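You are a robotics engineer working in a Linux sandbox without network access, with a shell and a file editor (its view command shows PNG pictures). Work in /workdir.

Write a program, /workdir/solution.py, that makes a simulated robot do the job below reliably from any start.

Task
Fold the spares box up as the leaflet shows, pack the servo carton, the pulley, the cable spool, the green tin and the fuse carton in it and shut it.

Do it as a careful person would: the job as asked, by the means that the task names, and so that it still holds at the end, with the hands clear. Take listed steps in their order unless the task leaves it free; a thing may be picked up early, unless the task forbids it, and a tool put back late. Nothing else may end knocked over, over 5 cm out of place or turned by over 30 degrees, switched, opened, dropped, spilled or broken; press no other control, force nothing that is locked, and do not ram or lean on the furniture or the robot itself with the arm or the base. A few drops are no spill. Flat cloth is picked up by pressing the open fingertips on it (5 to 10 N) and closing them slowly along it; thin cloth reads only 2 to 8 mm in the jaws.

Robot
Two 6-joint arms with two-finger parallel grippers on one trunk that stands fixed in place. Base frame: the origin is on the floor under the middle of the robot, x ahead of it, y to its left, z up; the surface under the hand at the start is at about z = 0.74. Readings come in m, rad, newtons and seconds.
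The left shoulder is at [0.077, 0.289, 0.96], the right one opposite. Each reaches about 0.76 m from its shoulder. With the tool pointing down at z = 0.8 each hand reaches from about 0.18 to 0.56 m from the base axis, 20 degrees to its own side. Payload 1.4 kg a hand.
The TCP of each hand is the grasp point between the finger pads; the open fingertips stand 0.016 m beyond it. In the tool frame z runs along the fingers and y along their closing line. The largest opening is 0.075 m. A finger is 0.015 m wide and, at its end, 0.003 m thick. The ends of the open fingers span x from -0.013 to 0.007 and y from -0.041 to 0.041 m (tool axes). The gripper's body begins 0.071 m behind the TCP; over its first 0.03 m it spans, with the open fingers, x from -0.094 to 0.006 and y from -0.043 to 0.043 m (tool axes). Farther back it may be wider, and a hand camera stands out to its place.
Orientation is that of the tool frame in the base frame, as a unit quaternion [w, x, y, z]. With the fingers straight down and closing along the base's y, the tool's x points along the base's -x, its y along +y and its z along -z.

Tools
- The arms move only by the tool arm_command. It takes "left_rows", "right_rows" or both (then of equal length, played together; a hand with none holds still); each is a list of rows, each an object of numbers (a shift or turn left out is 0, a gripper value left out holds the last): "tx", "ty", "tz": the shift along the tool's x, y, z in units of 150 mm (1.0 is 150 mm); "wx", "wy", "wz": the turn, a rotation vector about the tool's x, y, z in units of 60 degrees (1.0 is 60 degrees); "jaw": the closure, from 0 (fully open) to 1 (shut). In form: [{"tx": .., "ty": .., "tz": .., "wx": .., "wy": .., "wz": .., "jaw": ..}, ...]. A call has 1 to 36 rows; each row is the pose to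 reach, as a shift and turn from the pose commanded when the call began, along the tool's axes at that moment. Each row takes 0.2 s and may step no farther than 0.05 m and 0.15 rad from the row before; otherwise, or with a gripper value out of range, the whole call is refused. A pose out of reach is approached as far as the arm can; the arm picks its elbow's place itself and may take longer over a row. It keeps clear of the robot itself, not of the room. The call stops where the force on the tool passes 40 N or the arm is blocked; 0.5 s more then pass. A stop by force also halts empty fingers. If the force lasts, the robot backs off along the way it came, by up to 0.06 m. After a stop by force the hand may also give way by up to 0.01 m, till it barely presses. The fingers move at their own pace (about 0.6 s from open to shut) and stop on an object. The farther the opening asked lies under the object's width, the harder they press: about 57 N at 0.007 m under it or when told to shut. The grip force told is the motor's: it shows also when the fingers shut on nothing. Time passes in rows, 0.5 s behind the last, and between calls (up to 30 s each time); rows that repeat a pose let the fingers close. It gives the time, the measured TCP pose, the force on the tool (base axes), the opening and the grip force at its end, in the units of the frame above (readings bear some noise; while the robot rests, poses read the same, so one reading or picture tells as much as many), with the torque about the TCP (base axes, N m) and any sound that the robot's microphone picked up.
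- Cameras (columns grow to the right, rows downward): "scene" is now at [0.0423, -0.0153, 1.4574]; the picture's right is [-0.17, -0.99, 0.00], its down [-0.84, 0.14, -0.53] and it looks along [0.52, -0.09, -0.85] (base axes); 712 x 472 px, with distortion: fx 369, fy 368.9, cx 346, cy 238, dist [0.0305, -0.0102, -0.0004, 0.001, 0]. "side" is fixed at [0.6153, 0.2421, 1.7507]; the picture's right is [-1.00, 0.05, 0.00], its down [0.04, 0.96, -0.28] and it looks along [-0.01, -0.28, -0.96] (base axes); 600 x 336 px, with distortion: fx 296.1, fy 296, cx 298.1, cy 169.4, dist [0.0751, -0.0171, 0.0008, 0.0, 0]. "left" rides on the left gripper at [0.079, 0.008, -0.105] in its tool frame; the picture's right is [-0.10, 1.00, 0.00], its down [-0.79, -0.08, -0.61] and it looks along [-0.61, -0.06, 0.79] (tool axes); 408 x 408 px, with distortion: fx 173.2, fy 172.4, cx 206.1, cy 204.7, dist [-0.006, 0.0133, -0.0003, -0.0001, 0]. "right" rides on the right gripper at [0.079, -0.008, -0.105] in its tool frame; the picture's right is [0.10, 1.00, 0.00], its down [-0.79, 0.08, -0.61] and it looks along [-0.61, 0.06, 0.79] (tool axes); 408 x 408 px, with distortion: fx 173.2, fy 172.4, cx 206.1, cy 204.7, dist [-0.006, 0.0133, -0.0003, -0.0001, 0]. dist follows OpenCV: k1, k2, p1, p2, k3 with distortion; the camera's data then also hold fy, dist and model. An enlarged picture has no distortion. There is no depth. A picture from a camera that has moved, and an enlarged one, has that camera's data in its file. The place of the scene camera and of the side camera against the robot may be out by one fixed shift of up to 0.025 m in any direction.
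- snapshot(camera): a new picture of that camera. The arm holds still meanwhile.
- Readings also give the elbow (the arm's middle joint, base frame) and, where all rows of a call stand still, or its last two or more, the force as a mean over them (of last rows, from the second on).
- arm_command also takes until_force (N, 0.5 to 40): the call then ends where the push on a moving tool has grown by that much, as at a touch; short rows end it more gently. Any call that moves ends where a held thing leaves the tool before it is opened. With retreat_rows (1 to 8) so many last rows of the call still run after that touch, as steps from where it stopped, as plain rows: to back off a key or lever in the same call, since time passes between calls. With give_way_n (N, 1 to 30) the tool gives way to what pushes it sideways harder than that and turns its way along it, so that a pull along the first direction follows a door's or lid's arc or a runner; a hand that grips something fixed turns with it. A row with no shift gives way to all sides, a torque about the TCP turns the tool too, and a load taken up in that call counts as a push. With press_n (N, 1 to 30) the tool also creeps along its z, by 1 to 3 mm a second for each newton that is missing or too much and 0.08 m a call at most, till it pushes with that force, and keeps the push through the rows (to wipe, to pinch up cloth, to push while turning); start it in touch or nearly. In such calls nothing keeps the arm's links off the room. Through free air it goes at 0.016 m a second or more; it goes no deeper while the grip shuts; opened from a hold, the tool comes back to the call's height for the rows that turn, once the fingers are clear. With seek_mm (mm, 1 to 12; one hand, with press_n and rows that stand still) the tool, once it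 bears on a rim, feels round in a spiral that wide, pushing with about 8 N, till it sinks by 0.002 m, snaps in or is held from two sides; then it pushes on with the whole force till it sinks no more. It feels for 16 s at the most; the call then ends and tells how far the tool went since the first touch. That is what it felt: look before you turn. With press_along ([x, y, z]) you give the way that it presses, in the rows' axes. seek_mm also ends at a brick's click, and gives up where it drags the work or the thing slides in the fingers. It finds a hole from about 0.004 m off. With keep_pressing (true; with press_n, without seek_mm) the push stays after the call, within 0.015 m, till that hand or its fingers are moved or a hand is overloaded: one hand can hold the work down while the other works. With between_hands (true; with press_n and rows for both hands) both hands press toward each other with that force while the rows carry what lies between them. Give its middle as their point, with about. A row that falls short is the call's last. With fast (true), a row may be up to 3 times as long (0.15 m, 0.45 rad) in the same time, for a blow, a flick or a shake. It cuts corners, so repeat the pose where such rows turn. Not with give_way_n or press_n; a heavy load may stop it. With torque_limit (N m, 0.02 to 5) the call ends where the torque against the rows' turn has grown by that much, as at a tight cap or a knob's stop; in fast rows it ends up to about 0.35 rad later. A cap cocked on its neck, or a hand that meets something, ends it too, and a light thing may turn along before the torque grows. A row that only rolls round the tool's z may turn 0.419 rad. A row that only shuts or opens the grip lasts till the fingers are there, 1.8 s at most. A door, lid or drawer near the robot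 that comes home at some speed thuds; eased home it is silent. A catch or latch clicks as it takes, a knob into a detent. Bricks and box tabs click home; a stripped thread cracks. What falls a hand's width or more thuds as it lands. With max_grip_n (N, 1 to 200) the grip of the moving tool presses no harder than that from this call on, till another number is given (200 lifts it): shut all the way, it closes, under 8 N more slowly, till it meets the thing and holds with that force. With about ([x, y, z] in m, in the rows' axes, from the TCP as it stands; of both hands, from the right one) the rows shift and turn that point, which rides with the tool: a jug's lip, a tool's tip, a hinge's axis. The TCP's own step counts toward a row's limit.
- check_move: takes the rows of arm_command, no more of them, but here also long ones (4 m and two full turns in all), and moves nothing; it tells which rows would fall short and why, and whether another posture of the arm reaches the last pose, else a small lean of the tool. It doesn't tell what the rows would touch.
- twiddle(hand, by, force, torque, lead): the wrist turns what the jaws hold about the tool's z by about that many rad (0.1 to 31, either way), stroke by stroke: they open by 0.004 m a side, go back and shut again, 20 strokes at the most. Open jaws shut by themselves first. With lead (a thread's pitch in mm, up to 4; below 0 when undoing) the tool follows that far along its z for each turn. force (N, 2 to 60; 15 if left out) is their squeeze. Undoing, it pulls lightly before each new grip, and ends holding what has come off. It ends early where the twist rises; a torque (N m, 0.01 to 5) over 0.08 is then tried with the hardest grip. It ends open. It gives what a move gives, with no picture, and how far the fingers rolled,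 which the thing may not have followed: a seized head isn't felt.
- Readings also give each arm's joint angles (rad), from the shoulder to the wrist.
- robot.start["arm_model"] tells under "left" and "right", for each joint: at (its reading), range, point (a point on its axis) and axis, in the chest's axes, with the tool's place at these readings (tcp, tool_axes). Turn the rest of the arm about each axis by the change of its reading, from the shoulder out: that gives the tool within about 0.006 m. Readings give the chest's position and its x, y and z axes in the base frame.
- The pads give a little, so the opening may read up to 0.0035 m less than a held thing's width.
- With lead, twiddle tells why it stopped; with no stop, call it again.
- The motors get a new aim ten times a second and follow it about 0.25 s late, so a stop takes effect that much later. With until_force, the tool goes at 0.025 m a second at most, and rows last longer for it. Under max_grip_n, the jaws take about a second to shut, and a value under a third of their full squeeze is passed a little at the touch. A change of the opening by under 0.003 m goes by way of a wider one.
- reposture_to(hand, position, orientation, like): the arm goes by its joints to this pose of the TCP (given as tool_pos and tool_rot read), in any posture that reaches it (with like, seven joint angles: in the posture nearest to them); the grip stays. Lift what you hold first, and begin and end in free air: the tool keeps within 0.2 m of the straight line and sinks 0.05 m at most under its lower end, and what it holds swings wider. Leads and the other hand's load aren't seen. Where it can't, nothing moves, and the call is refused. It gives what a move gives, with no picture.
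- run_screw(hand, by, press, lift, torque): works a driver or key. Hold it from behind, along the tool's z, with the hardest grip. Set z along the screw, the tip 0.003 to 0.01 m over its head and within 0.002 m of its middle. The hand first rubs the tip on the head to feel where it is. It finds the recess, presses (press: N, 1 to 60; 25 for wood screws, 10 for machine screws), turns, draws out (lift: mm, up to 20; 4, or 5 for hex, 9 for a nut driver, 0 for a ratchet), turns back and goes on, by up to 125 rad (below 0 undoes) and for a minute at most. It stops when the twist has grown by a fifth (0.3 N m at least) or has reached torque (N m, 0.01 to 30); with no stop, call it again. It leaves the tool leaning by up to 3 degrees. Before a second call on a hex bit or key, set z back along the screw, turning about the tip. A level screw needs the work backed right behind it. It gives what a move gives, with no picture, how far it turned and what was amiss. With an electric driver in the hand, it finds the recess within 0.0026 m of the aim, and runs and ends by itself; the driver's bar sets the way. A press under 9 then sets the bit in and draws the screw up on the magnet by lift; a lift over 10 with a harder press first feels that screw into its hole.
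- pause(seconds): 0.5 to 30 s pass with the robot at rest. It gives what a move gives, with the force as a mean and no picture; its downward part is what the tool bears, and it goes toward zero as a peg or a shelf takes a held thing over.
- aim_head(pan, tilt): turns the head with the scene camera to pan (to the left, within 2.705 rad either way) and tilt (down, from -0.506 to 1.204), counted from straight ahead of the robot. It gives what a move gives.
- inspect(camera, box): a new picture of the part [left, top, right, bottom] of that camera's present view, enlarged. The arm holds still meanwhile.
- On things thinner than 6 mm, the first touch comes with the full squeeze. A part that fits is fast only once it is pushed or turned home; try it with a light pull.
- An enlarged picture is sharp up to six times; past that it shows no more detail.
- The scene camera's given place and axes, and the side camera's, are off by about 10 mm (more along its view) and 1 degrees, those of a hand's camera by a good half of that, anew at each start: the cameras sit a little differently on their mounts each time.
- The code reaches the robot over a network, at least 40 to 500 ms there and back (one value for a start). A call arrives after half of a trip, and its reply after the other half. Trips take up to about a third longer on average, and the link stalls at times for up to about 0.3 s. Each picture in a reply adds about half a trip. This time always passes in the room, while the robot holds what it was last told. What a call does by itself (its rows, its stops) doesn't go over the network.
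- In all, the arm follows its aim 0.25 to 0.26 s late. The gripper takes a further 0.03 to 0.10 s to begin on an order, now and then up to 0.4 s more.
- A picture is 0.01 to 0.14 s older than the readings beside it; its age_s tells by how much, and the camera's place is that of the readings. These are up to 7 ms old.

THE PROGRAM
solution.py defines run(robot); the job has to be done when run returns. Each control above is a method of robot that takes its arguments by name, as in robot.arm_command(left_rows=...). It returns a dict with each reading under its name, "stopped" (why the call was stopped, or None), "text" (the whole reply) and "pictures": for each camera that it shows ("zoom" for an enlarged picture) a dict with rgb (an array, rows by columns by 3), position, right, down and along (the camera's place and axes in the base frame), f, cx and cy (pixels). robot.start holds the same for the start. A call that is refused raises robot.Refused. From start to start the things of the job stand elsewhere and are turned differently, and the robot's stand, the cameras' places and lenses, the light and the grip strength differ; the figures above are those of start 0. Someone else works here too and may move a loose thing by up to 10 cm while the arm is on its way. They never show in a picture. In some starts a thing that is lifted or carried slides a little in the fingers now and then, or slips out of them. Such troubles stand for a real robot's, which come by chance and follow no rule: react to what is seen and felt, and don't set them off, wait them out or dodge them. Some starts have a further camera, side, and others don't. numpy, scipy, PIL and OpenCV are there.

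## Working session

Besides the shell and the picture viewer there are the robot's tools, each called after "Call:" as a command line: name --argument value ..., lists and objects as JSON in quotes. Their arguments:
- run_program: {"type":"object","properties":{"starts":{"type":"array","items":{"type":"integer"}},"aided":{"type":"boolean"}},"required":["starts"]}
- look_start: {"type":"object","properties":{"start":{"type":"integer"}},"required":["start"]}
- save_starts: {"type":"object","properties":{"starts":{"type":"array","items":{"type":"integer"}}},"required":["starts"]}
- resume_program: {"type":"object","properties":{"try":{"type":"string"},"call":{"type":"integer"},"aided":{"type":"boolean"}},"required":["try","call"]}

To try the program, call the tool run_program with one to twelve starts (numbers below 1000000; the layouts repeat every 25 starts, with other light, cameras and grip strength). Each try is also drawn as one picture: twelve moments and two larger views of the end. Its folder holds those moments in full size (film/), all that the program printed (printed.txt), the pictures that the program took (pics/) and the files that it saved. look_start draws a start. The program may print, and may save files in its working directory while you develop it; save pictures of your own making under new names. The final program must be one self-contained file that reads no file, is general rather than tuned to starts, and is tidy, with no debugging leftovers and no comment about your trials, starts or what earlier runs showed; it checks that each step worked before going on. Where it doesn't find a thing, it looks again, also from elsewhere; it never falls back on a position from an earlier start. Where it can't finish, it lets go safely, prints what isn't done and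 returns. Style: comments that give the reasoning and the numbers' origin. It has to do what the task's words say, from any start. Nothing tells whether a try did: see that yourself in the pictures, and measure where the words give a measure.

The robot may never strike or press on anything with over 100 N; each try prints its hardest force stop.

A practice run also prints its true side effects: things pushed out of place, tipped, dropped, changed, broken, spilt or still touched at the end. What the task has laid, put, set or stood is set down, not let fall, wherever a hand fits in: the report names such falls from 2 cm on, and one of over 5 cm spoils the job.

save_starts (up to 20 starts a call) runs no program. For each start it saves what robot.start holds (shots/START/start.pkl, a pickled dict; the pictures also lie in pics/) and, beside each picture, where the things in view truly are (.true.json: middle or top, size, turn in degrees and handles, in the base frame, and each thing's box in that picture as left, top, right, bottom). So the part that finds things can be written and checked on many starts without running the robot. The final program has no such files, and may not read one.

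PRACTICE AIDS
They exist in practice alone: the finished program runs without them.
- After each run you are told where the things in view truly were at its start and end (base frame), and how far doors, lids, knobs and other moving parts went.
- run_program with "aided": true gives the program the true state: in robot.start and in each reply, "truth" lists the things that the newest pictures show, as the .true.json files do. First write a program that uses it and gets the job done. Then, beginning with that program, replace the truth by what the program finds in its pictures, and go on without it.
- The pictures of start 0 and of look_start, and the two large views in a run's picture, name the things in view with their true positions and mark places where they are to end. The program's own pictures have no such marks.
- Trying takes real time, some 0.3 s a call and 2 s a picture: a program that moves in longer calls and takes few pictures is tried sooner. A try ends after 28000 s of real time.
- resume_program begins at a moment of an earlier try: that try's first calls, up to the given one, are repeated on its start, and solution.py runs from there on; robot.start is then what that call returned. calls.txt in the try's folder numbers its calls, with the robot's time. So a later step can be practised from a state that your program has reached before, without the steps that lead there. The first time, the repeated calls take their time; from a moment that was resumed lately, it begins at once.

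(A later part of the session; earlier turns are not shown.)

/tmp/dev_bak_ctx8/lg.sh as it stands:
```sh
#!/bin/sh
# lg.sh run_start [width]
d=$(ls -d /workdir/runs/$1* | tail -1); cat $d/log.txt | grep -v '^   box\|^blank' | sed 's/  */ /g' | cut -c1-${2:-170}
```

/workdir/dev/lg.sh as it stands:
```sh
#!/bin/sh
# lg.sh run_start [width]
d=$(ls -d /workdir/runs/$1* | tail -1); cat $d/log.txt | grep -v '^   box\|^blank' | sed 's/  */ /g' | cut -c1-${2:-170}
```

Call:
run_program --starts '[0,21,6,9,41,37]' --aided true

```text
start 0: the program ran to its end; ended at 310 s after 90 calls; force stops 0; side effects: sp tray was pushed out of place; picture: runs/058_start0/film.png
truly, at the start (base frame, m): spares box middle [0.393, -0.165, 0.741], turned -156.0 degrees; servo carton middle [0.75, -0.021, 0.757], turned 177.0 degrees; spares box inside top [0.394, -0.167, 0.743], turned -156.0 degrees; pulley middle [0.65, -0.01, 0.756], turned 177.0 degrees; cable spool middle [0.758, 0.079, 0.756], turned 177.0 degrees; green tin middle [0.658, 0.11, 0.756], turned 177.0 degrees; fuse carton middle [0.754, 0.172, 0.755], turned 177.0 degrees; spares box front wall middle [0.353, -0.074, 0.741], turned to -0.0 degrees (shut 90.0, open 0.0); spares box wall top middle [0.342, -0.05, 0.741], turned to -0.0 degrees (shut 90.0, open 0.0); spares box right front ear middle [0.229, -0.126, 0.741], turned to -0.0 degrees (shut 90.0, open 0.0); spares box inner wall middle [0.332, -0.027, 0.741], turned to 0.0 degrees (shut 90.0, open 0.0); spares box right side middle [0.27, -0.219, 0.741], turned to 0.0 degrees (shut 90.0, open 0.0); spares box back wall middle [0.433, -0.256, 0.741], turned to -0.0 degrees (shut 90.0, open 0.0); spares box right back ear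 middle [0.31, -0.309, 0.741], turned to 0.0 degrees (shut 90.0, open 0.0); spares box left front ear middle [0.474, -0.018, 0.741], turned to -0.0 degrees (shut 90.0, open 0.0); spares box left side middle [0.516, -0.111, 0.741], turned to 0.0 degrees (shut 90.0, open 0.0)
truly, at the end (base frame, m): spares box middle [0.383, -0.168, 0.742], turned -154.0 degrees; servo carton middle [0.574, 0.083, 0.757], turned 177.0 degrees; spares box inside top [0.383, -0.17, 0.743], turned -154.0 degrees; pulley middle [0.474, 0.094, 0.756], turned 177.0 degrees; cable spool middle [0.581, 0.183, 0.756], turned 177.0 degrees; green tin middle [0.48, 0.214, 0.756], turned 177.0 degrees; fuse carton middle [0.576, 0.276, 0.755], turned 177.0 degrees; spares box back wall middle [0.427, -0.257, 0.742], turned to -0.0 degrees (shut 90.0, open 0.0); spares box lid middle [0.468, -0.341, 0.741], turned to 0.0 degrees (shut 90.0, open 0.0); spares box right back ear middle [0.306, -0.316, 0.742], turned to 0.0 degrees (shut 90.0, open 0.0); spares box left back ear middle [0.546, -0.197, 0.742], turned to 0.0 degrees (shut 90.0, open 0.0); spares box right side middle [0.262, -0.228, 0.742], turned to 0.0 degrees (shut 90.0, open 0.0); spares box left side middle [0.503, -0.109, 0.742], turned to 0.0 degrees (shut 90.0, open 0.0); spares box front wall middle [0.339, -0.079, 0.741], turned to 0.0 degrees (shut 90.0, open 0.0); spares box right lid wing middle [0.358, -0.399, 0.741], turned to 0.0 degrees (shut 90.0, open 0.0); spares box left lid wing middle [0.581, -0.289, 0.741], turned to 0.0 degrees (shut 90.0, open 0.0)
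truly, parts that move: spares box front wall turns from 90 (shut) to 0 (open) degrees: -0 at the start, -0 to -0 on the way, 0 at the end; spares box wall top turns from 90 (shut) to 0 (open) degrees: -0 at the start, -0 to -0 on the way, 0 at the end; spares box right front ear turns from 90 (shut) to 0 (open) degrees: -0 at the start, -0 to -0 on the way, 0 at the end; spares box inner wall turns from 90 (shut) to 0 (open) degrees: 0 at the start, 0 to 0 on the way, 0 at the end; spares box right side turns from 90 (shut) to 0 (open) degrees: 0 at the start, 0 to 0 on the way, 0 at the end; spares box back wall turns from 90 (shut) to 0 (open) degrees: -0 at the start, -0 to -0 on the way, -0 at the end; spares box right back ear turns from 90 (shut) to 0 (open) degrees: 0 at the start, 0 to 0 on the way, 0 at the end; spares box left front ear turns from 90 (shut) to 0 (open) degrees: -0 at the start, -0 to -0 on the way, 0 at the end

start 21: the program ran to its end; ended at 284 s after 91 calls; force stops 0; side effects: sp tray was pushed out of place; picture: runs/058_start21/film.png
truly, at the start (base frame, m): spares box middle [0.27, -0.206, 0.741], turned -168.0 degrees; servo carton middle [0.623, 0.125, 0.757], turned -41.0 degrees; spares box inside top [0.271, -0.208, 0.743], turned -168.0 degrees; pulley middle [0.695, 0.056, 0.756], turned -41.0 degrees; cable spool middle [0.555, 0.051, 0.756], turned -41.0 degrees; green tin middle [0.616, -0.035, 0.756], turned -41.0 degrees; fuse carton middle [0.502, -0.026, 0.755], turned -41.0 degrees; spares box front wall middle [0.249, -0.109, 0.741], turned to -0.0 degrees (shut 90.0, open 0.0); spares box wall top middle [0.243, -0.084, 0.741], turned to -0.0 degrees (shut 90.0, open 0.0);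 spares box inner wall middle [0.238, -0.059, 0.741], turned to 0.0 degrees (shut 90.0, open 0.0); spares box left side middle [0.401, -0.177, 0.741], turned to 0.0 degrees (shut 90.0, open 0.0); spares box left front ear middle [0.379, -0.078, 0.741], turned to -0.0 degrees (shut 90.0, open 0.0); spares box back wall middle [0.292, -0.303, 0.741], turned to -0.0 degrees (shut 90.0, open 0.0); spares box right side middle [0.139, -0.235, 0.741], turned to 0.0 degrees (shut 90.0, open 0.0); spares box left back ear middle [0.422, -0.274, 0.741], turned to 0.0 degrees (shut 90.0, open 0.0); spares box right back ear middle [0.161, -0.331, 0.741], turned to 0.0 degrees (shut 90.0, open 0.0)
truly, at the end (base frame, m): spares box middle [0.27, -0.206, 0.741], turned -168.0 degrees; servo carton middle [0.545, 0.142, 0.757], turned -42.0 degrees; spares box inside top [0.271, -0.208, 0.743], turned -168.0 degrees; pulley middle [0.616, 0.072, 0.756], turned -42.0 degrees; cable spool middle [0.477, 0.069, 0.756], turned -42.0 degrees; green tin middle [0.536, -0.017, 0.756], turned -42.0 degrees; fuse carton middle [0.422, -0.007, 0.755], turned -42.0 degrees; spares box back wall middle [0.292, -0.303, 0.741], turned to -0.0 degrees (shut 90.0, open 0.0); spares box lid middle [0.312, -0.395, 0.741], turned to 0.0 degrees (shut 90.0, open 0.0); spares box left back ear middle [0.422, -0.274, 0.741], turned to 0.0 degrees (shut 90.0, open 0.0); spares box right back ear middle [0.161, -0.331, 0.741], turned to 0.0 degrees (shut 90.0, open 0.0); spares box left side middle [0.401, -0.177, 0.741], turned to 0.0 degrees (shut 90.0, open 0.0); spares box right side middle [0.139, -0.235, 0.741], turned to 0.0 degrees (shut 90.0, open 0.0); spares box front wall middle [0.249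, -0.109, 0.741], turned to -0.0 degrees (shut 90.0, open 0.0); spares box left lid wing middle [0.434, -0.371, 0.741], turned to 0.0 degrees (shut 90.0, open 0.0); spares box right lid wing middle [0.191, -0.424, 0.741], turned to 0.0 degrees (shut 90.0, open 0.0)
truly, parts that move: spares box front wall turns from 90 (shut) to 0 (open) degrees: -0 at the start, -0 to -0 on the way, -0 at the end; spares box wall top turns from 90 (shut) to 0 (open) degrees: -0 at the start, -0 to -0 on the way, -0 at the end; spares box inner wall turns from 90 (shut) to 0 (open) degrees: 0 at the start, 0 to 0 on the way, 0 at the end; spares box left side turns from 90 (shut) to 0 (open) degrees: 0 at the start, 0 to 0 on the way, 0 at the end; spares box left front ear turns from 90 (shut) to 0 (open) degrees: -0 at the start, -0 to -0 on the way, -0 at the end; spares box back wall turns from 90 (shut) to 0 (open) degrees: -0 at the start, -0 to -0 on the way, -0 at the end; spares box right side turns from 90 (shut) to 0 (open) degrees: 0 at the start, 0 to 0 on the way, 0 at the end; spares box left back ear turns from 90 (shut) to 0 (open) degrees: 0 at the start, 0 to 0 on the way, 0 at the end

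start 6: the program ran to its end; ended at 281 s after 87 calls; force stops 0; side effects: sp tray was pushed out of place; picture: runs/058_start6/film.png
truly, at the start (base frame, m): spares box middle [0.256, -0.249, 0.741], turned -142.0 degrees; servo carton middle [0.597, -0.156, 0.757], turned 130.0 degrees; spares box inside top [0.257, -0.25, 0.743], turned -142.0 degrees; pulley middle [0.537, -0.076, 0.756], turned 130.0 degrees; cable spool middle [0.676, -0.093, 0.756], turned 130.0 degrees; green tin middle [0.63, 0.001, 0.756], turned 130.0 degrees; fuse carton middle [0.741, -0.026, 0.755], turned 130.0 degrees; spares box back wall middle [0.317, -0.327, 0.741], turned to -0.0 degrees (shut 90.0, open 0.0); spares box left side middle [0.362, -0.166, 0.741], turned to 0.0 degrees (shut 90.0, open 0.0); spares box left front ear middle [0.299, -0.086, 0.741], turned to -0.0 degrees (shut 90.0, open 0.0); spares box left back ear middle [0.422, -0.244, 0.741], turned to 0.0 degrees (shut 90.0, open 0.0); spares box front wall middle [0.195, -0.17, 0.741], turned to -0.0 degrees (shut 90.0, open 0.0); spares box wall top middle [0.179, -0.15, 0.741], turned to -0.0 degrees (shut 90.0, open 0.0); spares box lid middle [0.375, -0.401, 0.741], turned to 0.0 degrees (shut 90.0, open 0.0); spares box right side middle [0.15, -0.331, 0.741], turned to 0.0 degrees (shut 90.0, open 0.0); spares box right back ear middle [0.211, -0.409, 0.741], turned to 0.0 degrees (shut 90.0, open 0.0)
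truly, at the end (base frame, m): spares box middle [0.218, -0.277, 0.741], turned -137.0 degrees; servo carton middle [0.429, -0.196, 0.757], turned 132.0 degrees; spares box inside top [0.219, -0.279, 0.743], turned -137.0 degrees; pulley middle [0.366, -0.118, 0.756], turned 132.0 degrees; cable spool middle [0.505, -0.13, 0.756], turned 132.0 degrees; green tin middle [0.455, -0.037, 0.756], turned 132.0 degrees; fuse carton middle [0.567, -0.061, 0.755], turned 132.0 degrees; spares box back wall middle [0.285, -0.35, 0.741], turned to -0.0 degrees (shut 90.0, open 0.0); spares box lid middle [0.348, -0.42, 0.741], turned to 0.0 degrees (shut 90.0, open 0.0); spares box left back ear middle [0.383, -0.26, 0.742], turned to 0.0 degrees (shut 90.0, open 0.0); spares box right back ear middle [0.186, -0.441, 0.742], turned to 0.0 degrees (shut 90.0, open 0.0); spares box left side middle [0.317, -0.187, 0.741], turned to -0.0 degrees (shut 90.0, open 0.0); spares box right side middle [0.119, -0.368, 0.741], turned to 0.0 degrees (shut 90.0, open 0.0); spares box front wall middle [0.151, -0.204, 0.742], turned to 0.0 degrees (shut 90.0, open 0.0); spares box left lid wing middle [0.442, -0.338, 0.742], turned to 0.0 degrees (shut 90.0, open 0.0); spares box right lid wing middle [0.259, -0.506, 0.741], turned to 0.0 degrees (shut 90.0, open 0.0)
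truly, parts that move: spares box back wall turns from 90 (shut) to 0 (open) degrees: -0 at the start, -0 to -0 on the way, -0 at the end; spares box left side turns from 90 (shut) to 0 (open) degrees: 0 at the start, 0 to 0 on the way, -0 at the end; spares box left front ear turns from 90 (shut) to 0 (open) degrees: -0 at the start, -0 to -0 on the way, 0 at the end; spares box left back ear turns from 90 (shut) to 0 (open) degrees: 0 at the start, 0 to 0 on the way, 0 at the end; spares box front wall turns from 90 (shut) to 0 (open) degrees: -0 at the start, -0 to -0 on the way, 0 at the end; spares box wall top turns from 90 (shut) to 0 (open) degrees: -0 at the start, -0 to -0 on the way, -0 at the end; spares box lid turns from 90 (shut) to 0 (open) degrees: 0 at the start, 0 to 0 on the way, 0 at the end; spares box right side turns from 90 (shut) to 0 (open) degrees: 0 at the start, 0 to 0 on the way, 0 at the end

start 9: the program ran to its end; ended at 233 s after 75 calls; force stops 0; side effects: none; picture: runs/058_start9/film.png
truly, at the start (base frame, m): spares box middle [0.461, -0.186, 0.741], turned -117.0 degrees; servo carton middle [0.34, 0.213, 0.757], turned 73.0 degrees; spares box inside top [0.462, -0.187, 0.743], turned -117.0 degrees; pulley middle [0.374, 0.306, 0.756], turned 73.0 degrees; cable spool middle [0.434, 0.181, 0.756], turned 73.0 degrees; green tin middle [0.489, 0.27, 0.756], turned 73.0 degrees; fuse carton middle [0.526, 0.162, 0.755], turned 73.0 degrees; spares box inner wall middle [0.326, -0.119, 0.741], turned to 0.0 degrees (shut 90.0, open 0.0); spares tray middle [0.445, 0.23, 0.746], turned 73.0 degrees; spares box wall top middle [0.349, -0.13, 0.741], turned to -0.0 degrees (shut 90.0, open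 0.0); spares box front wall middle [0.372, -0.141, 0.741], turned to -0.0 degrees (shut 90.0, open 0.0); spares box left front ear middle [0.429, -0.02, 0.741], turned to -0.0 degrees (shut 90.0, open 0.0); spares box right front ear middle [0.31, -0.26, 0.741], turned to -0.0 degrees (shut 90.0, open 0.0); spares box left side middle [0.521, -0.066, 0.741], turned to 0.0 degrees (shut 90.0, open 0.0); spares box right side middle [0.401, -0.306, 0.741], turned to 0.0 degrees (shut 90.0, open 0.0); spares box back wall middle [0.549, -0.23, 0.741], turned to -0.0 degrees (shut 90.0, open 0.0)
truly, at the end (base frame, m): spares box middle [0.461, -0.186, 0.741], turned -117.0 degrees; servo carton middle [0.34, 0.213, 0.757], turned 73.0 degrees; spares box inside top [0.462, -0.187, 0.743], turned -117.0 degrees; pulley middle [0.374, 0.306, 0.756], turned 73.0 degrees; cable spool middle [0.434, 0.181, 0.756], turned 73.0 degrees; green tin middle [0.489, 0.27, 0.756], turned 73.0 degrees; fuse carton middle [0.526, 0.162, 0.755], turned 73.0 degrees; spares box back wall middle [0.549, -0.23, 0.741], turned to -0.0 degrees (shut 90.0, open 0.0); spares box right side middle [0.401, -0.306, 0.741], turned to 0.0 degrees (shut 90.0, open 0.0); spares box right back ear middle [0.489, -0.35, 0.741], turned to 0.0 degrees (shut 90.0, open 0.0); spares box front wall middle [0.372, -0.141, 0.741], turned to -0.0 degrees (shut 90.0, open 0.0); spares box lid middle [0.633, -0.272, 0.741], turned to 0.0 degrees (shut 90.0, open 0.0); spares box right front ear middle [0.31, -0.26, 0.741], turned to -0.0 degrees (shut 90.0, open 0.0); spares box right lid wing middle [0.581, -0.385, 0.741], turned to 0.0 degrees (shut 90.0, open 0.0); spares box wall top middle [0.349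, -0.13, 0.741], turned to -0.0 degrees (shut 90.0, open 0.0); spares box left side middle [0.521, -0.066, 0.741], turned to 0.0 degrees (shut 90.0, open 0.0)
truly, parts that move: spares box inner wall turns from 90 (shut) to 0 (open) degrees: 0 at the start, 0 to 0 on the way, 0 at the end; spares box wall top turns from 90 (shut) to 0 (open) degrees: -0 at the start, -0 to -0 on the way, -0 at the end; spares box front wall turns from 90 (shut) to 0 (open) degrees: -0 at the start, -0 to -0 on the way, -0 at the end; spares box left front ear turns from 90 (shut) to 0 (open) degrees: -0 at the start, -0 to -0 on the way, -0 at the end; spares box right front ear turns from 90 (shut) to 0 (open) degrees: -0 at the start, -0 to -0 on the way, -0 at the end; spares box left side turns from 90 (shut) to 0 (open) degrees: 0 at the start, 0 to 0 on the way, 0 at the end; spares box right side turns from 90 (shut) to 0 (open) degrees: 0 at the start, 0 to 0 on the way, 0 at the end; spares box back wall turns from 90 (shut) to 0 (open) degrees: -0 at the start, -0 to -0 on the way, -0 at the end

start 41: the program ran to its end; ended at 330 s after 132 calls; force stops 0; side effects: none; picture: runs/058_start41/film.png
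truly, at the start (base frame, m): spares box middle [0.343, 0.111, 0.741], turned -84.0 degrees; servo carton middle [0.406, 0.4, 0.757], turned 139.0 degrees; spares box inside top [0.345, 0.112, 0.743], turned -84.0 degrees; pulley middle [0.334, 0.469, 0.756], turned 139.0 degrees; cable spool middle [0.473, 0.474, 0.756], turned 139.0 degrees; green tin middle [0.412, 0.56, 0.756], turned 139.0 degrees; fuse carton middle [0.526, 0.551, 0.755], turned 139.0 degrees; spares box right front ear middle [0.257, -0.033, 0.741], turned to -0.0 degrees (shut 90.0, open 0.0); spares box right side middle [0.358, -0.022, 0.741], turned to 0.0 degrees (shut 90.0, open 0.0); spares box front wall middle [0.244, 0.101, 0.741], turned to -0.0 degrees (shut 90.0, open 0.0); spares box wall top middle [0.219, 0.098, 0.741], turned to -0.0 degrees (shut 90.0, open 0.0); spares box inner wall middle [0.193, 0.095, 0.741], turned to -0.0 degrees (shut 90.0, open 0.0); spares box right back ear middle [0.456, -0.011, 0.741], turned to 0.0 degrees (shut 90.0, open 0.0); spares box back wall middle [0.442, 0.122, 0.741], turned to -0.0 degrees (shut 90.0, open 0.0); spares box left front ear middle [0.227, 0.233, 0.741], turned to -0.0 degrees (shut 90.0, open 0.0); spares tray middle [0.432, 0.503, 0.746], turned 139.0 degrees
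truly, at the end (base frame, m): spares box middle [0.342, 0.112, 0.741], turned -84.0 degrees; servo carton middle [0.377, 0.079, 0.756], turned 142.0 degrees; spares box inside top [0.344, 0.112, 0.743], turned -84.0 degrees; pulley middle [0.369, 0.152, 0.755], turned -104.0 degrees; cable spool middle [0.318, 0.045, 0.755], turned 35.0 degrees; green tin middle [0.312, 0.111, 0.755], turned 161.0 degrees; fuse carton middle [0.306, 0.173, 0.754], turned -53.0 degrees; spares box left side middle [0.327, 0.245, 0.742], turned to 0.0 degrees (shut 90.0, open 0.0); spares box front wall middle [0.244, 0.101, 0.742], turned to 0.0 degrees (shut 90.0, open 0.0); spares box back wall middle [0.441, 0.123, 0.741], turned to 0.0 degrees (shut 90.0, open 0.0); spares box left back ear middle [0.426, 0.256, 0.742], turned to 0.0 degrees (shut 90.0, open 0.0); spares box left front ear middle [0.226, 0.234, 0.742], turned to 0.0 degrees (shut 90.0, open 0.0); spares box wall top middle [0.218, 0.098, 0.742], turned to -0.0 degrees (shut 90.0, open 0.0); spares box inner wall middle [0.193, 0.095, 0.742], turned to -0.0 degrees (shut 90.0, open 0.0); spares box right side middle [0.357, -0.021, 0.742], turned to 0.0 degrees (shut 90.0, open 0.0); spares box lid middle [0.534, 0.133, 0.741], turned to -0.0 degrees (shut 90.0, open 0.0)
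truly, parts that move: spares box right front ear turns from 90 (shut) to 0 (open) degrees: -0 at the start, -0 to -0 on the way, 0 at the end; spares box right side turns from 90 (shut) to 0 (open) degrees: 0 at the start, 0 to 0 on the way, 0 at the end; spares box front wall turns from 90 (shut) to 0 (open) degrees: -0 at the start, -0 to -0 on the way, 0 at the end; spares box wall top turns from 90 (shut) to 0 (open) degrees: -0 at the start, -0 to -0 on the way, -0 at the end; spares box inner wall turns from 90 (shut) to 0 (open) degrees: -0 at the start, -0 to -0 on the way, -0 at the end; spares box right back ear turns from 90 (shut) to 0 (open) degrees: 0 at the start, 0 to 0 on the way, 0 at the end; spares box back wall turns from 90 (shut) to 0 (open) degrees: -0 at the start, -0 to -0 on the way, 0 at the end; spares box left front ear turns from 90 (shut) to 0 (open) degrees: -0 at the start, -0 to -0 on the way, 0 at the end

start 37: the program ran to its end; ended at 244 s after 75 calls; force stops 0; side effects: none; picture: runs/058_start37/film.png
truly, at the start (base frame, m): spares box middle [0.428, -0.21, 0.741], turned -105.0 degrees; servo carton middle [0.54, 0.164, 0.757], turned -146.0 degrees; spares box inside top [0.429, -0.211, 0.743], turned -105.0 degrees; pulley middle [0.455, 0.113, 0.756], turned -146.0 degrees; cable spool middle [0.486, 0.248, 0.756], turned -146.0 degrees; green tin middle [0.387, 0.212, 0.756], turned -146.0 degrees; fuse carton middle [0.426, 0.32, 0.755], turned -146.0 degrees; spares box left front ear middle [0.364, -0.055, 0.741], turned to -0.0 degrees (shut 90.0, open 0.0); spares box wall top middle [0.307, -0.178, 0.741], turned to -0.0 degrees (shut 90.0, open 0.0); spares box inner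 wall middle [0.282, -0.172, 0.741], turned to 0.0 degrees (shut 90.0, open 0.0); spares box front wall middle [0.332, -0.185, 0.741], turned to -0.0 degrees (shut 90.0, open 0.0); spares box left side middle [0.462, -0.081, 0.741], turned to 0.0 degrees (shut 90.0, open 0.0); spares tray middle [0.447, 0.216, 0.746], turned -146.0 degrees; spares box right front ear middle [0.295, -0.314, 0.741], turned to -0.0 degrees (shut 90.0, open 0.0); spares box left back ear middle [0.558, -0.106, 0.741], turned to 0.0 degrees (shut 90.0, open 0.0); spares box back wall middle [0.524, -0.236, 0.741], turned to -0.0 degrees (shut 90.0, open 0.0)
truly, at the end (base frame, m): spares box middle [0.428, -0.21, 0.741], turned -105.0 degrees; servo carton middle [0.54, 0.164, 0.757], turned -146.0 degrees; spares box inside top [0.429, -0.211, 0.743], turned -105.0 degrees; pulley middle [0.455, 0.113, 0.756], turned -146.0 degrees; cable spool middle [0.486, 0.248, 0.756], turned -146.0 degrees; green tin middle [0.387, 0.212, 0.756], turned -146.0 degrees; fuse carton middle [0.426, 0.32, 0.755], turned -146.0 degrees; spares box right side middle [0.393, -0.34, 0.741], turned to 0.0 degrees (shut 90.0, open 0.0); spares box right back ear middle [0.489, -0.365, 0.741], turned to 0.0 degrees (shut 90.0, open 0.0); spares box right front ear middle [0.295, -0.314, 0.741], turned to -0.0 degrees (shut 90.0, open 0.0); spares box front wall middle [0.332, -0.185, 0.741], turned to -0.0 degrees (shut 90.0, open 0.0); spares box back wall middle [0.524, -0.236, 0.741], turned to -0.0 degrees (shut 90.0, open 0.0); spares box wall top middle [0.307, -0.178, 0.741], turned to -0.0 degrees (shut 90.0, open 0.0); spares box inner wall middle [0.282, -0.172, 0.741], turned to 0.0 degrees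 (shut 90.0, open 0.0); spares box left side middle [0.462, -0.081, 0.741], turned to 0.0 degrees (shut 90.0, open 0.0); spares box right lid wing middle [0.585, -0.381, 0.741], turned to 0.0 degrees (shut 90.0, open 0.0)
truly, parts that move: spares box left front ear turns from 90 (shut) to 0 (open) degrees: -0 at the start, -0 to -0 on the way, -0 at the end; spares box wall top turns from 90 (shut) to 0 (open) degrees: -0 at the start, -0 to -0 on the way, -0 at the end; spares box inner wall turns from 90 (shut) to 0 (open) degrees: 0 at the start, 0 to 0 on the way, 0 at the end; spares box front wall turns from 90 (shut) to 0 (open) degrees: -0 at the start, -0 to -0 on the way, -0 at the end; spares box left side turns from 90 (shut) to 0 (open) degrees: 0 at the start, 0 to 0 on the way, 0 at the end; spares box right front ear turns from 90 (shut) to 0 (open) degrees: -0 at the start, -0 to -0 on the way, -0 at the end; spares box left back ear turns from 90 (shut) to 0 (open) degrees: 0 at the start, 0 to 0 on the way, 0 at the end; spares box back wall turns from 90 (shut) to 0 (open) degrees: -0 at the start, -0 to -0 on the way, -0 at the end
```

```bash
cd /workdir; ls dev; wc -l dev/p*.py; cd dev; for s in 0 21 6 9 37; do echo == $s; ./lg.sh 058_start$s 200 | tail -25; done
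```

```text
a.png
b.png
base.py
cal1.py
cal2.py
cal3.py
cal4.pkl
cal4.py
cal5.py
d0.py
dbg.py
e1.py
e2.py
e3.py
e4.py
e5.py
ed.py
exp1.py
exp2.py
geo.py
kin.py
lg.sh
lib.py
lib_old.py
m0.png
m1.png
m18.png
m9.png
mk.sh
mm.py
mont.py
o1
o2
old
p1_geom.py
p2_box.py
p3_rig.py
p4_cal.py
p4_room.py
p5_plan.py
p6_fold.py
p6_things.py
p7_job.py
p8_pack.py
rect.png
rect.py
s3.py
s5.py
sim2.py
sim4.py
sm.sh
summ.py
t1.py
t10.py
t11.py
t12.py
t13.py
t14.py
t15.py
t16.py
t17.py
t18.py
t19.py
t2.py
t20.py
t21.py
t22.py
t23.py
t24.py
t25.py
t26.py
t27.py
t28.py
t29.py
t3.py
t30.py
t31.py
t4.py
t5.py
t6.py
t7.py
t8.py
t9.py
t_ik.py
top.py
vis0.py
   244 dev/p1_geom.py
   265 dev/p2_box.py
   193 dev/p3_rig.py
   153 dev/p4_cal.py
   177 dev/p4_room.py
   399 dev/p5_plan.py
   275 dev/p6_fold.py
   171 dev/p6_things.py
   547 dev/p7_job.py
   246 dev/p8_pack.py
  2670 total
== 0
 spy servo carton (577 80 176) 0.98
 spy pulley (477 91 0) 0.95
 spy cable spool (584 181 0) 0.98
 spy green tin (483 210 0) 0.84
 spy fuse carton (579 273 177) 0.99
pull (0 0 0) (20 20 20 20 20)
saved things after call 87
FAILED no hand can get at the green tin 
 spy servo carton (428 -62 63) 0.16
 spy pulley (291 -147 0) 0.17
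 spy cable spool (276 -271 0) 0.06
 spy green tin (274 -107 0) 0.0
 spy fuse carton (407 -103 12) 0.06
['servo carton(-282 -142 17 -29 0)', 'pulley(-197 -196 16 -29 0)', 'cable spool(-332 -229 16 -29 0)', 'green tin(-255 -301 16 -29 0)', 'fuse carton(-368 -314 15 -29 0)']
CRASH Traceback (most recent call last):
 File "solution.py", line 2757, in run
 try: f(robot)
 File "solution.py", line 2776, in run
 try: j.work()
 File "solution.py", line 2153, in work
 self.do(self.next_move())
 File "solution.py", line 2136, in next_move
 raise Failed(f'no hand can get at the {self.move}')
<run_path>.Failed: no hand can get at the green tin

== 21
 spy servo carton (552 155 139) 0.98
 spy pulley (625 86 0) 0.95
 spy cable spool (485 81 0) 0.88
 spy green tin (546 -5 0) 0.85
 spy fuse carton (432 4 139) 0.74
pull (0 0 0) (20 20 20 20 20)
saved things after call 88
FAILED no hand can get at the cable spool 
 spy servo carton (347 -87 -171) 0.18
 spy pulley (198 -154 0) 0.07
 spy cable spool (172 -106 0) 0.0
 spy green tin (172 -107 0) 0.0
 spy fuse carton (214 -163 15) 0.09
['servo carton(-341 -283 17 126 0)', 'pulley(-396 -200 16 126 0)', 'cable spool(-260 -226 16 126 0)', 'green tin(-299 -130 16 126 0)', 'fuse carton(-190 -163 15 126 0)']
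CRASH Traceback (most recent call last):
 File "solution.py", line 2757, in run
 try: f(robot)
 File "solution.py", line 2776, in run
 try: j.work()
 File "solution.py", line 2153, in work
 self.do(self.next_move())
 File "solution.py", line 2136, in next_move
 raise Failed(f'no hand can get at the {self.move}')
<run_path>.Failed: no hand can get at the cable spool

== 6
 spy servo carton (430 -193 132) 0.81
 spy pulley (367 -116 0) 0.94
 spy cable spool (506 -128 0) 0.96
 spy green tin (456 -36 0) 0.94
 spy fuse carton (567 -59 132) 0.97
pull (0 0 0) (20 20 20 20 20)
saved things after call 85
FAILED no hand can get at the cable spool 
 spy servo carton (284 -170 146) 0.14
 spy pulley (231 -383 0) 0.06
 spy cable spool (109 -216 0) 0.0
 spy green tin (109 -217 0) 0.0
 spy fuse carton (224 -205 20) 0.05
['servo carton(-210 85 17 -91 0)', 'pulley(-217 -15 16 -91 0)', 'cable spool(-310 88 16 -91 0)', 'green tin(-337 -14 16 -91 0)', 'fuse carton(-403 80 15 -91 0)']
CRASH Traceback (most recent call last):
 File "solution.py", line 2757, in run
 try: f(robot)
 File "solution.py", line 2776, in run
 try: j.work()
 File "solution.py", line 2153, in work
 self.do(self.next_move())
 File "solution.py", line 2136, in next_move
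 raise Failed(f'no hand can get at the {self.move}')
<run_path>.Failed: no hand can get at the cable spool

== 9
 spy servo carton (340 223 72) 0.96
 spy pulley (374 318 0) 0.95
 spy cable spool (436 192 0) 0.87
 spy green tin (488 282 0) 0.95
 spy fuse carton (527 176 74) 0.94
pull (0 0 0) (20 20 20 20 20)
saved things after call 72
FAILED no hand can get at the servo carton 
 spy servo carton (559 -97 109) 0.18
 spy pulley (429 -114 0) 0.15
 spy cable spool (360 -81 0) 0.0
 spy green tin (360 -82 0) 0.0
 spy fuse carton (450 -114 156) 0.06
['servo carton(-301 -289 17 -170 0)', 'pulley(-399 -301 16 -170 0)', 'cable spool(-315 -191 16 -170 0)', 'green tin(-419 -182 16 -170 0)', 'fuse carton(-340 -100 15 -170 0)']
CRASH Traceback (most recent call last):
 File "solution.py", line 2757, in run
 try: f(robot)
 File "solution.py", line 2776, in run
 try: j.work()
 File "solution.py", line 2153, in work
 self.do(self.next_move())
 File "solution.py", line 2136, in next_move
 raise Failed(f'no hand can get at the {self.move}')
<run_path>.Failed: no hand can get at the servo carton

== 37
 spy servo carton (547 157 33) 0.98
 spy pulley (460 106 0) 0.93
 spy cable spool (494 242 0) 0.97
 spy green tin (396 208 0) 0.79
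 spy fuse carton (436 314 33) 0.99
pull (0 0 0) (20 20 20 20 20)
saved things after call 72
FAILED no hand can get at the servo carton 
 spy servo carton (340 -139 169) 0.21
 spy pulley (379 -148 0) 0.04
 spy cable spool (392 -108 0) 0.0
 spy green tin (389 -109 0) 0.0
 spy fuse carton (389 -157 75) 0.05
['servo carton(-390 11 17 -41 0)', 'pulley(-319 -58 16 -41 0)', 'cable spool(-457 -63 16 -41 0)', 'green tin(-397 -149 16 -41 0)', 'fuse carton(-511 -139 15 -41 0)']
CRASH Traceback (most recent call last):
 File "solution.py", line 2757, in run
 try: f(robot)
 File "solution.py", line 2776, in run
 try: j.work()
 File "solution.py", line 2153, in work
 self.do(self.next_move())
 File "solution.py", line 2136, in next_move
 raise Failed(f'no hand can get at the {self.move}')
<run_path>.Failed: no hand can get at the servo carton
```

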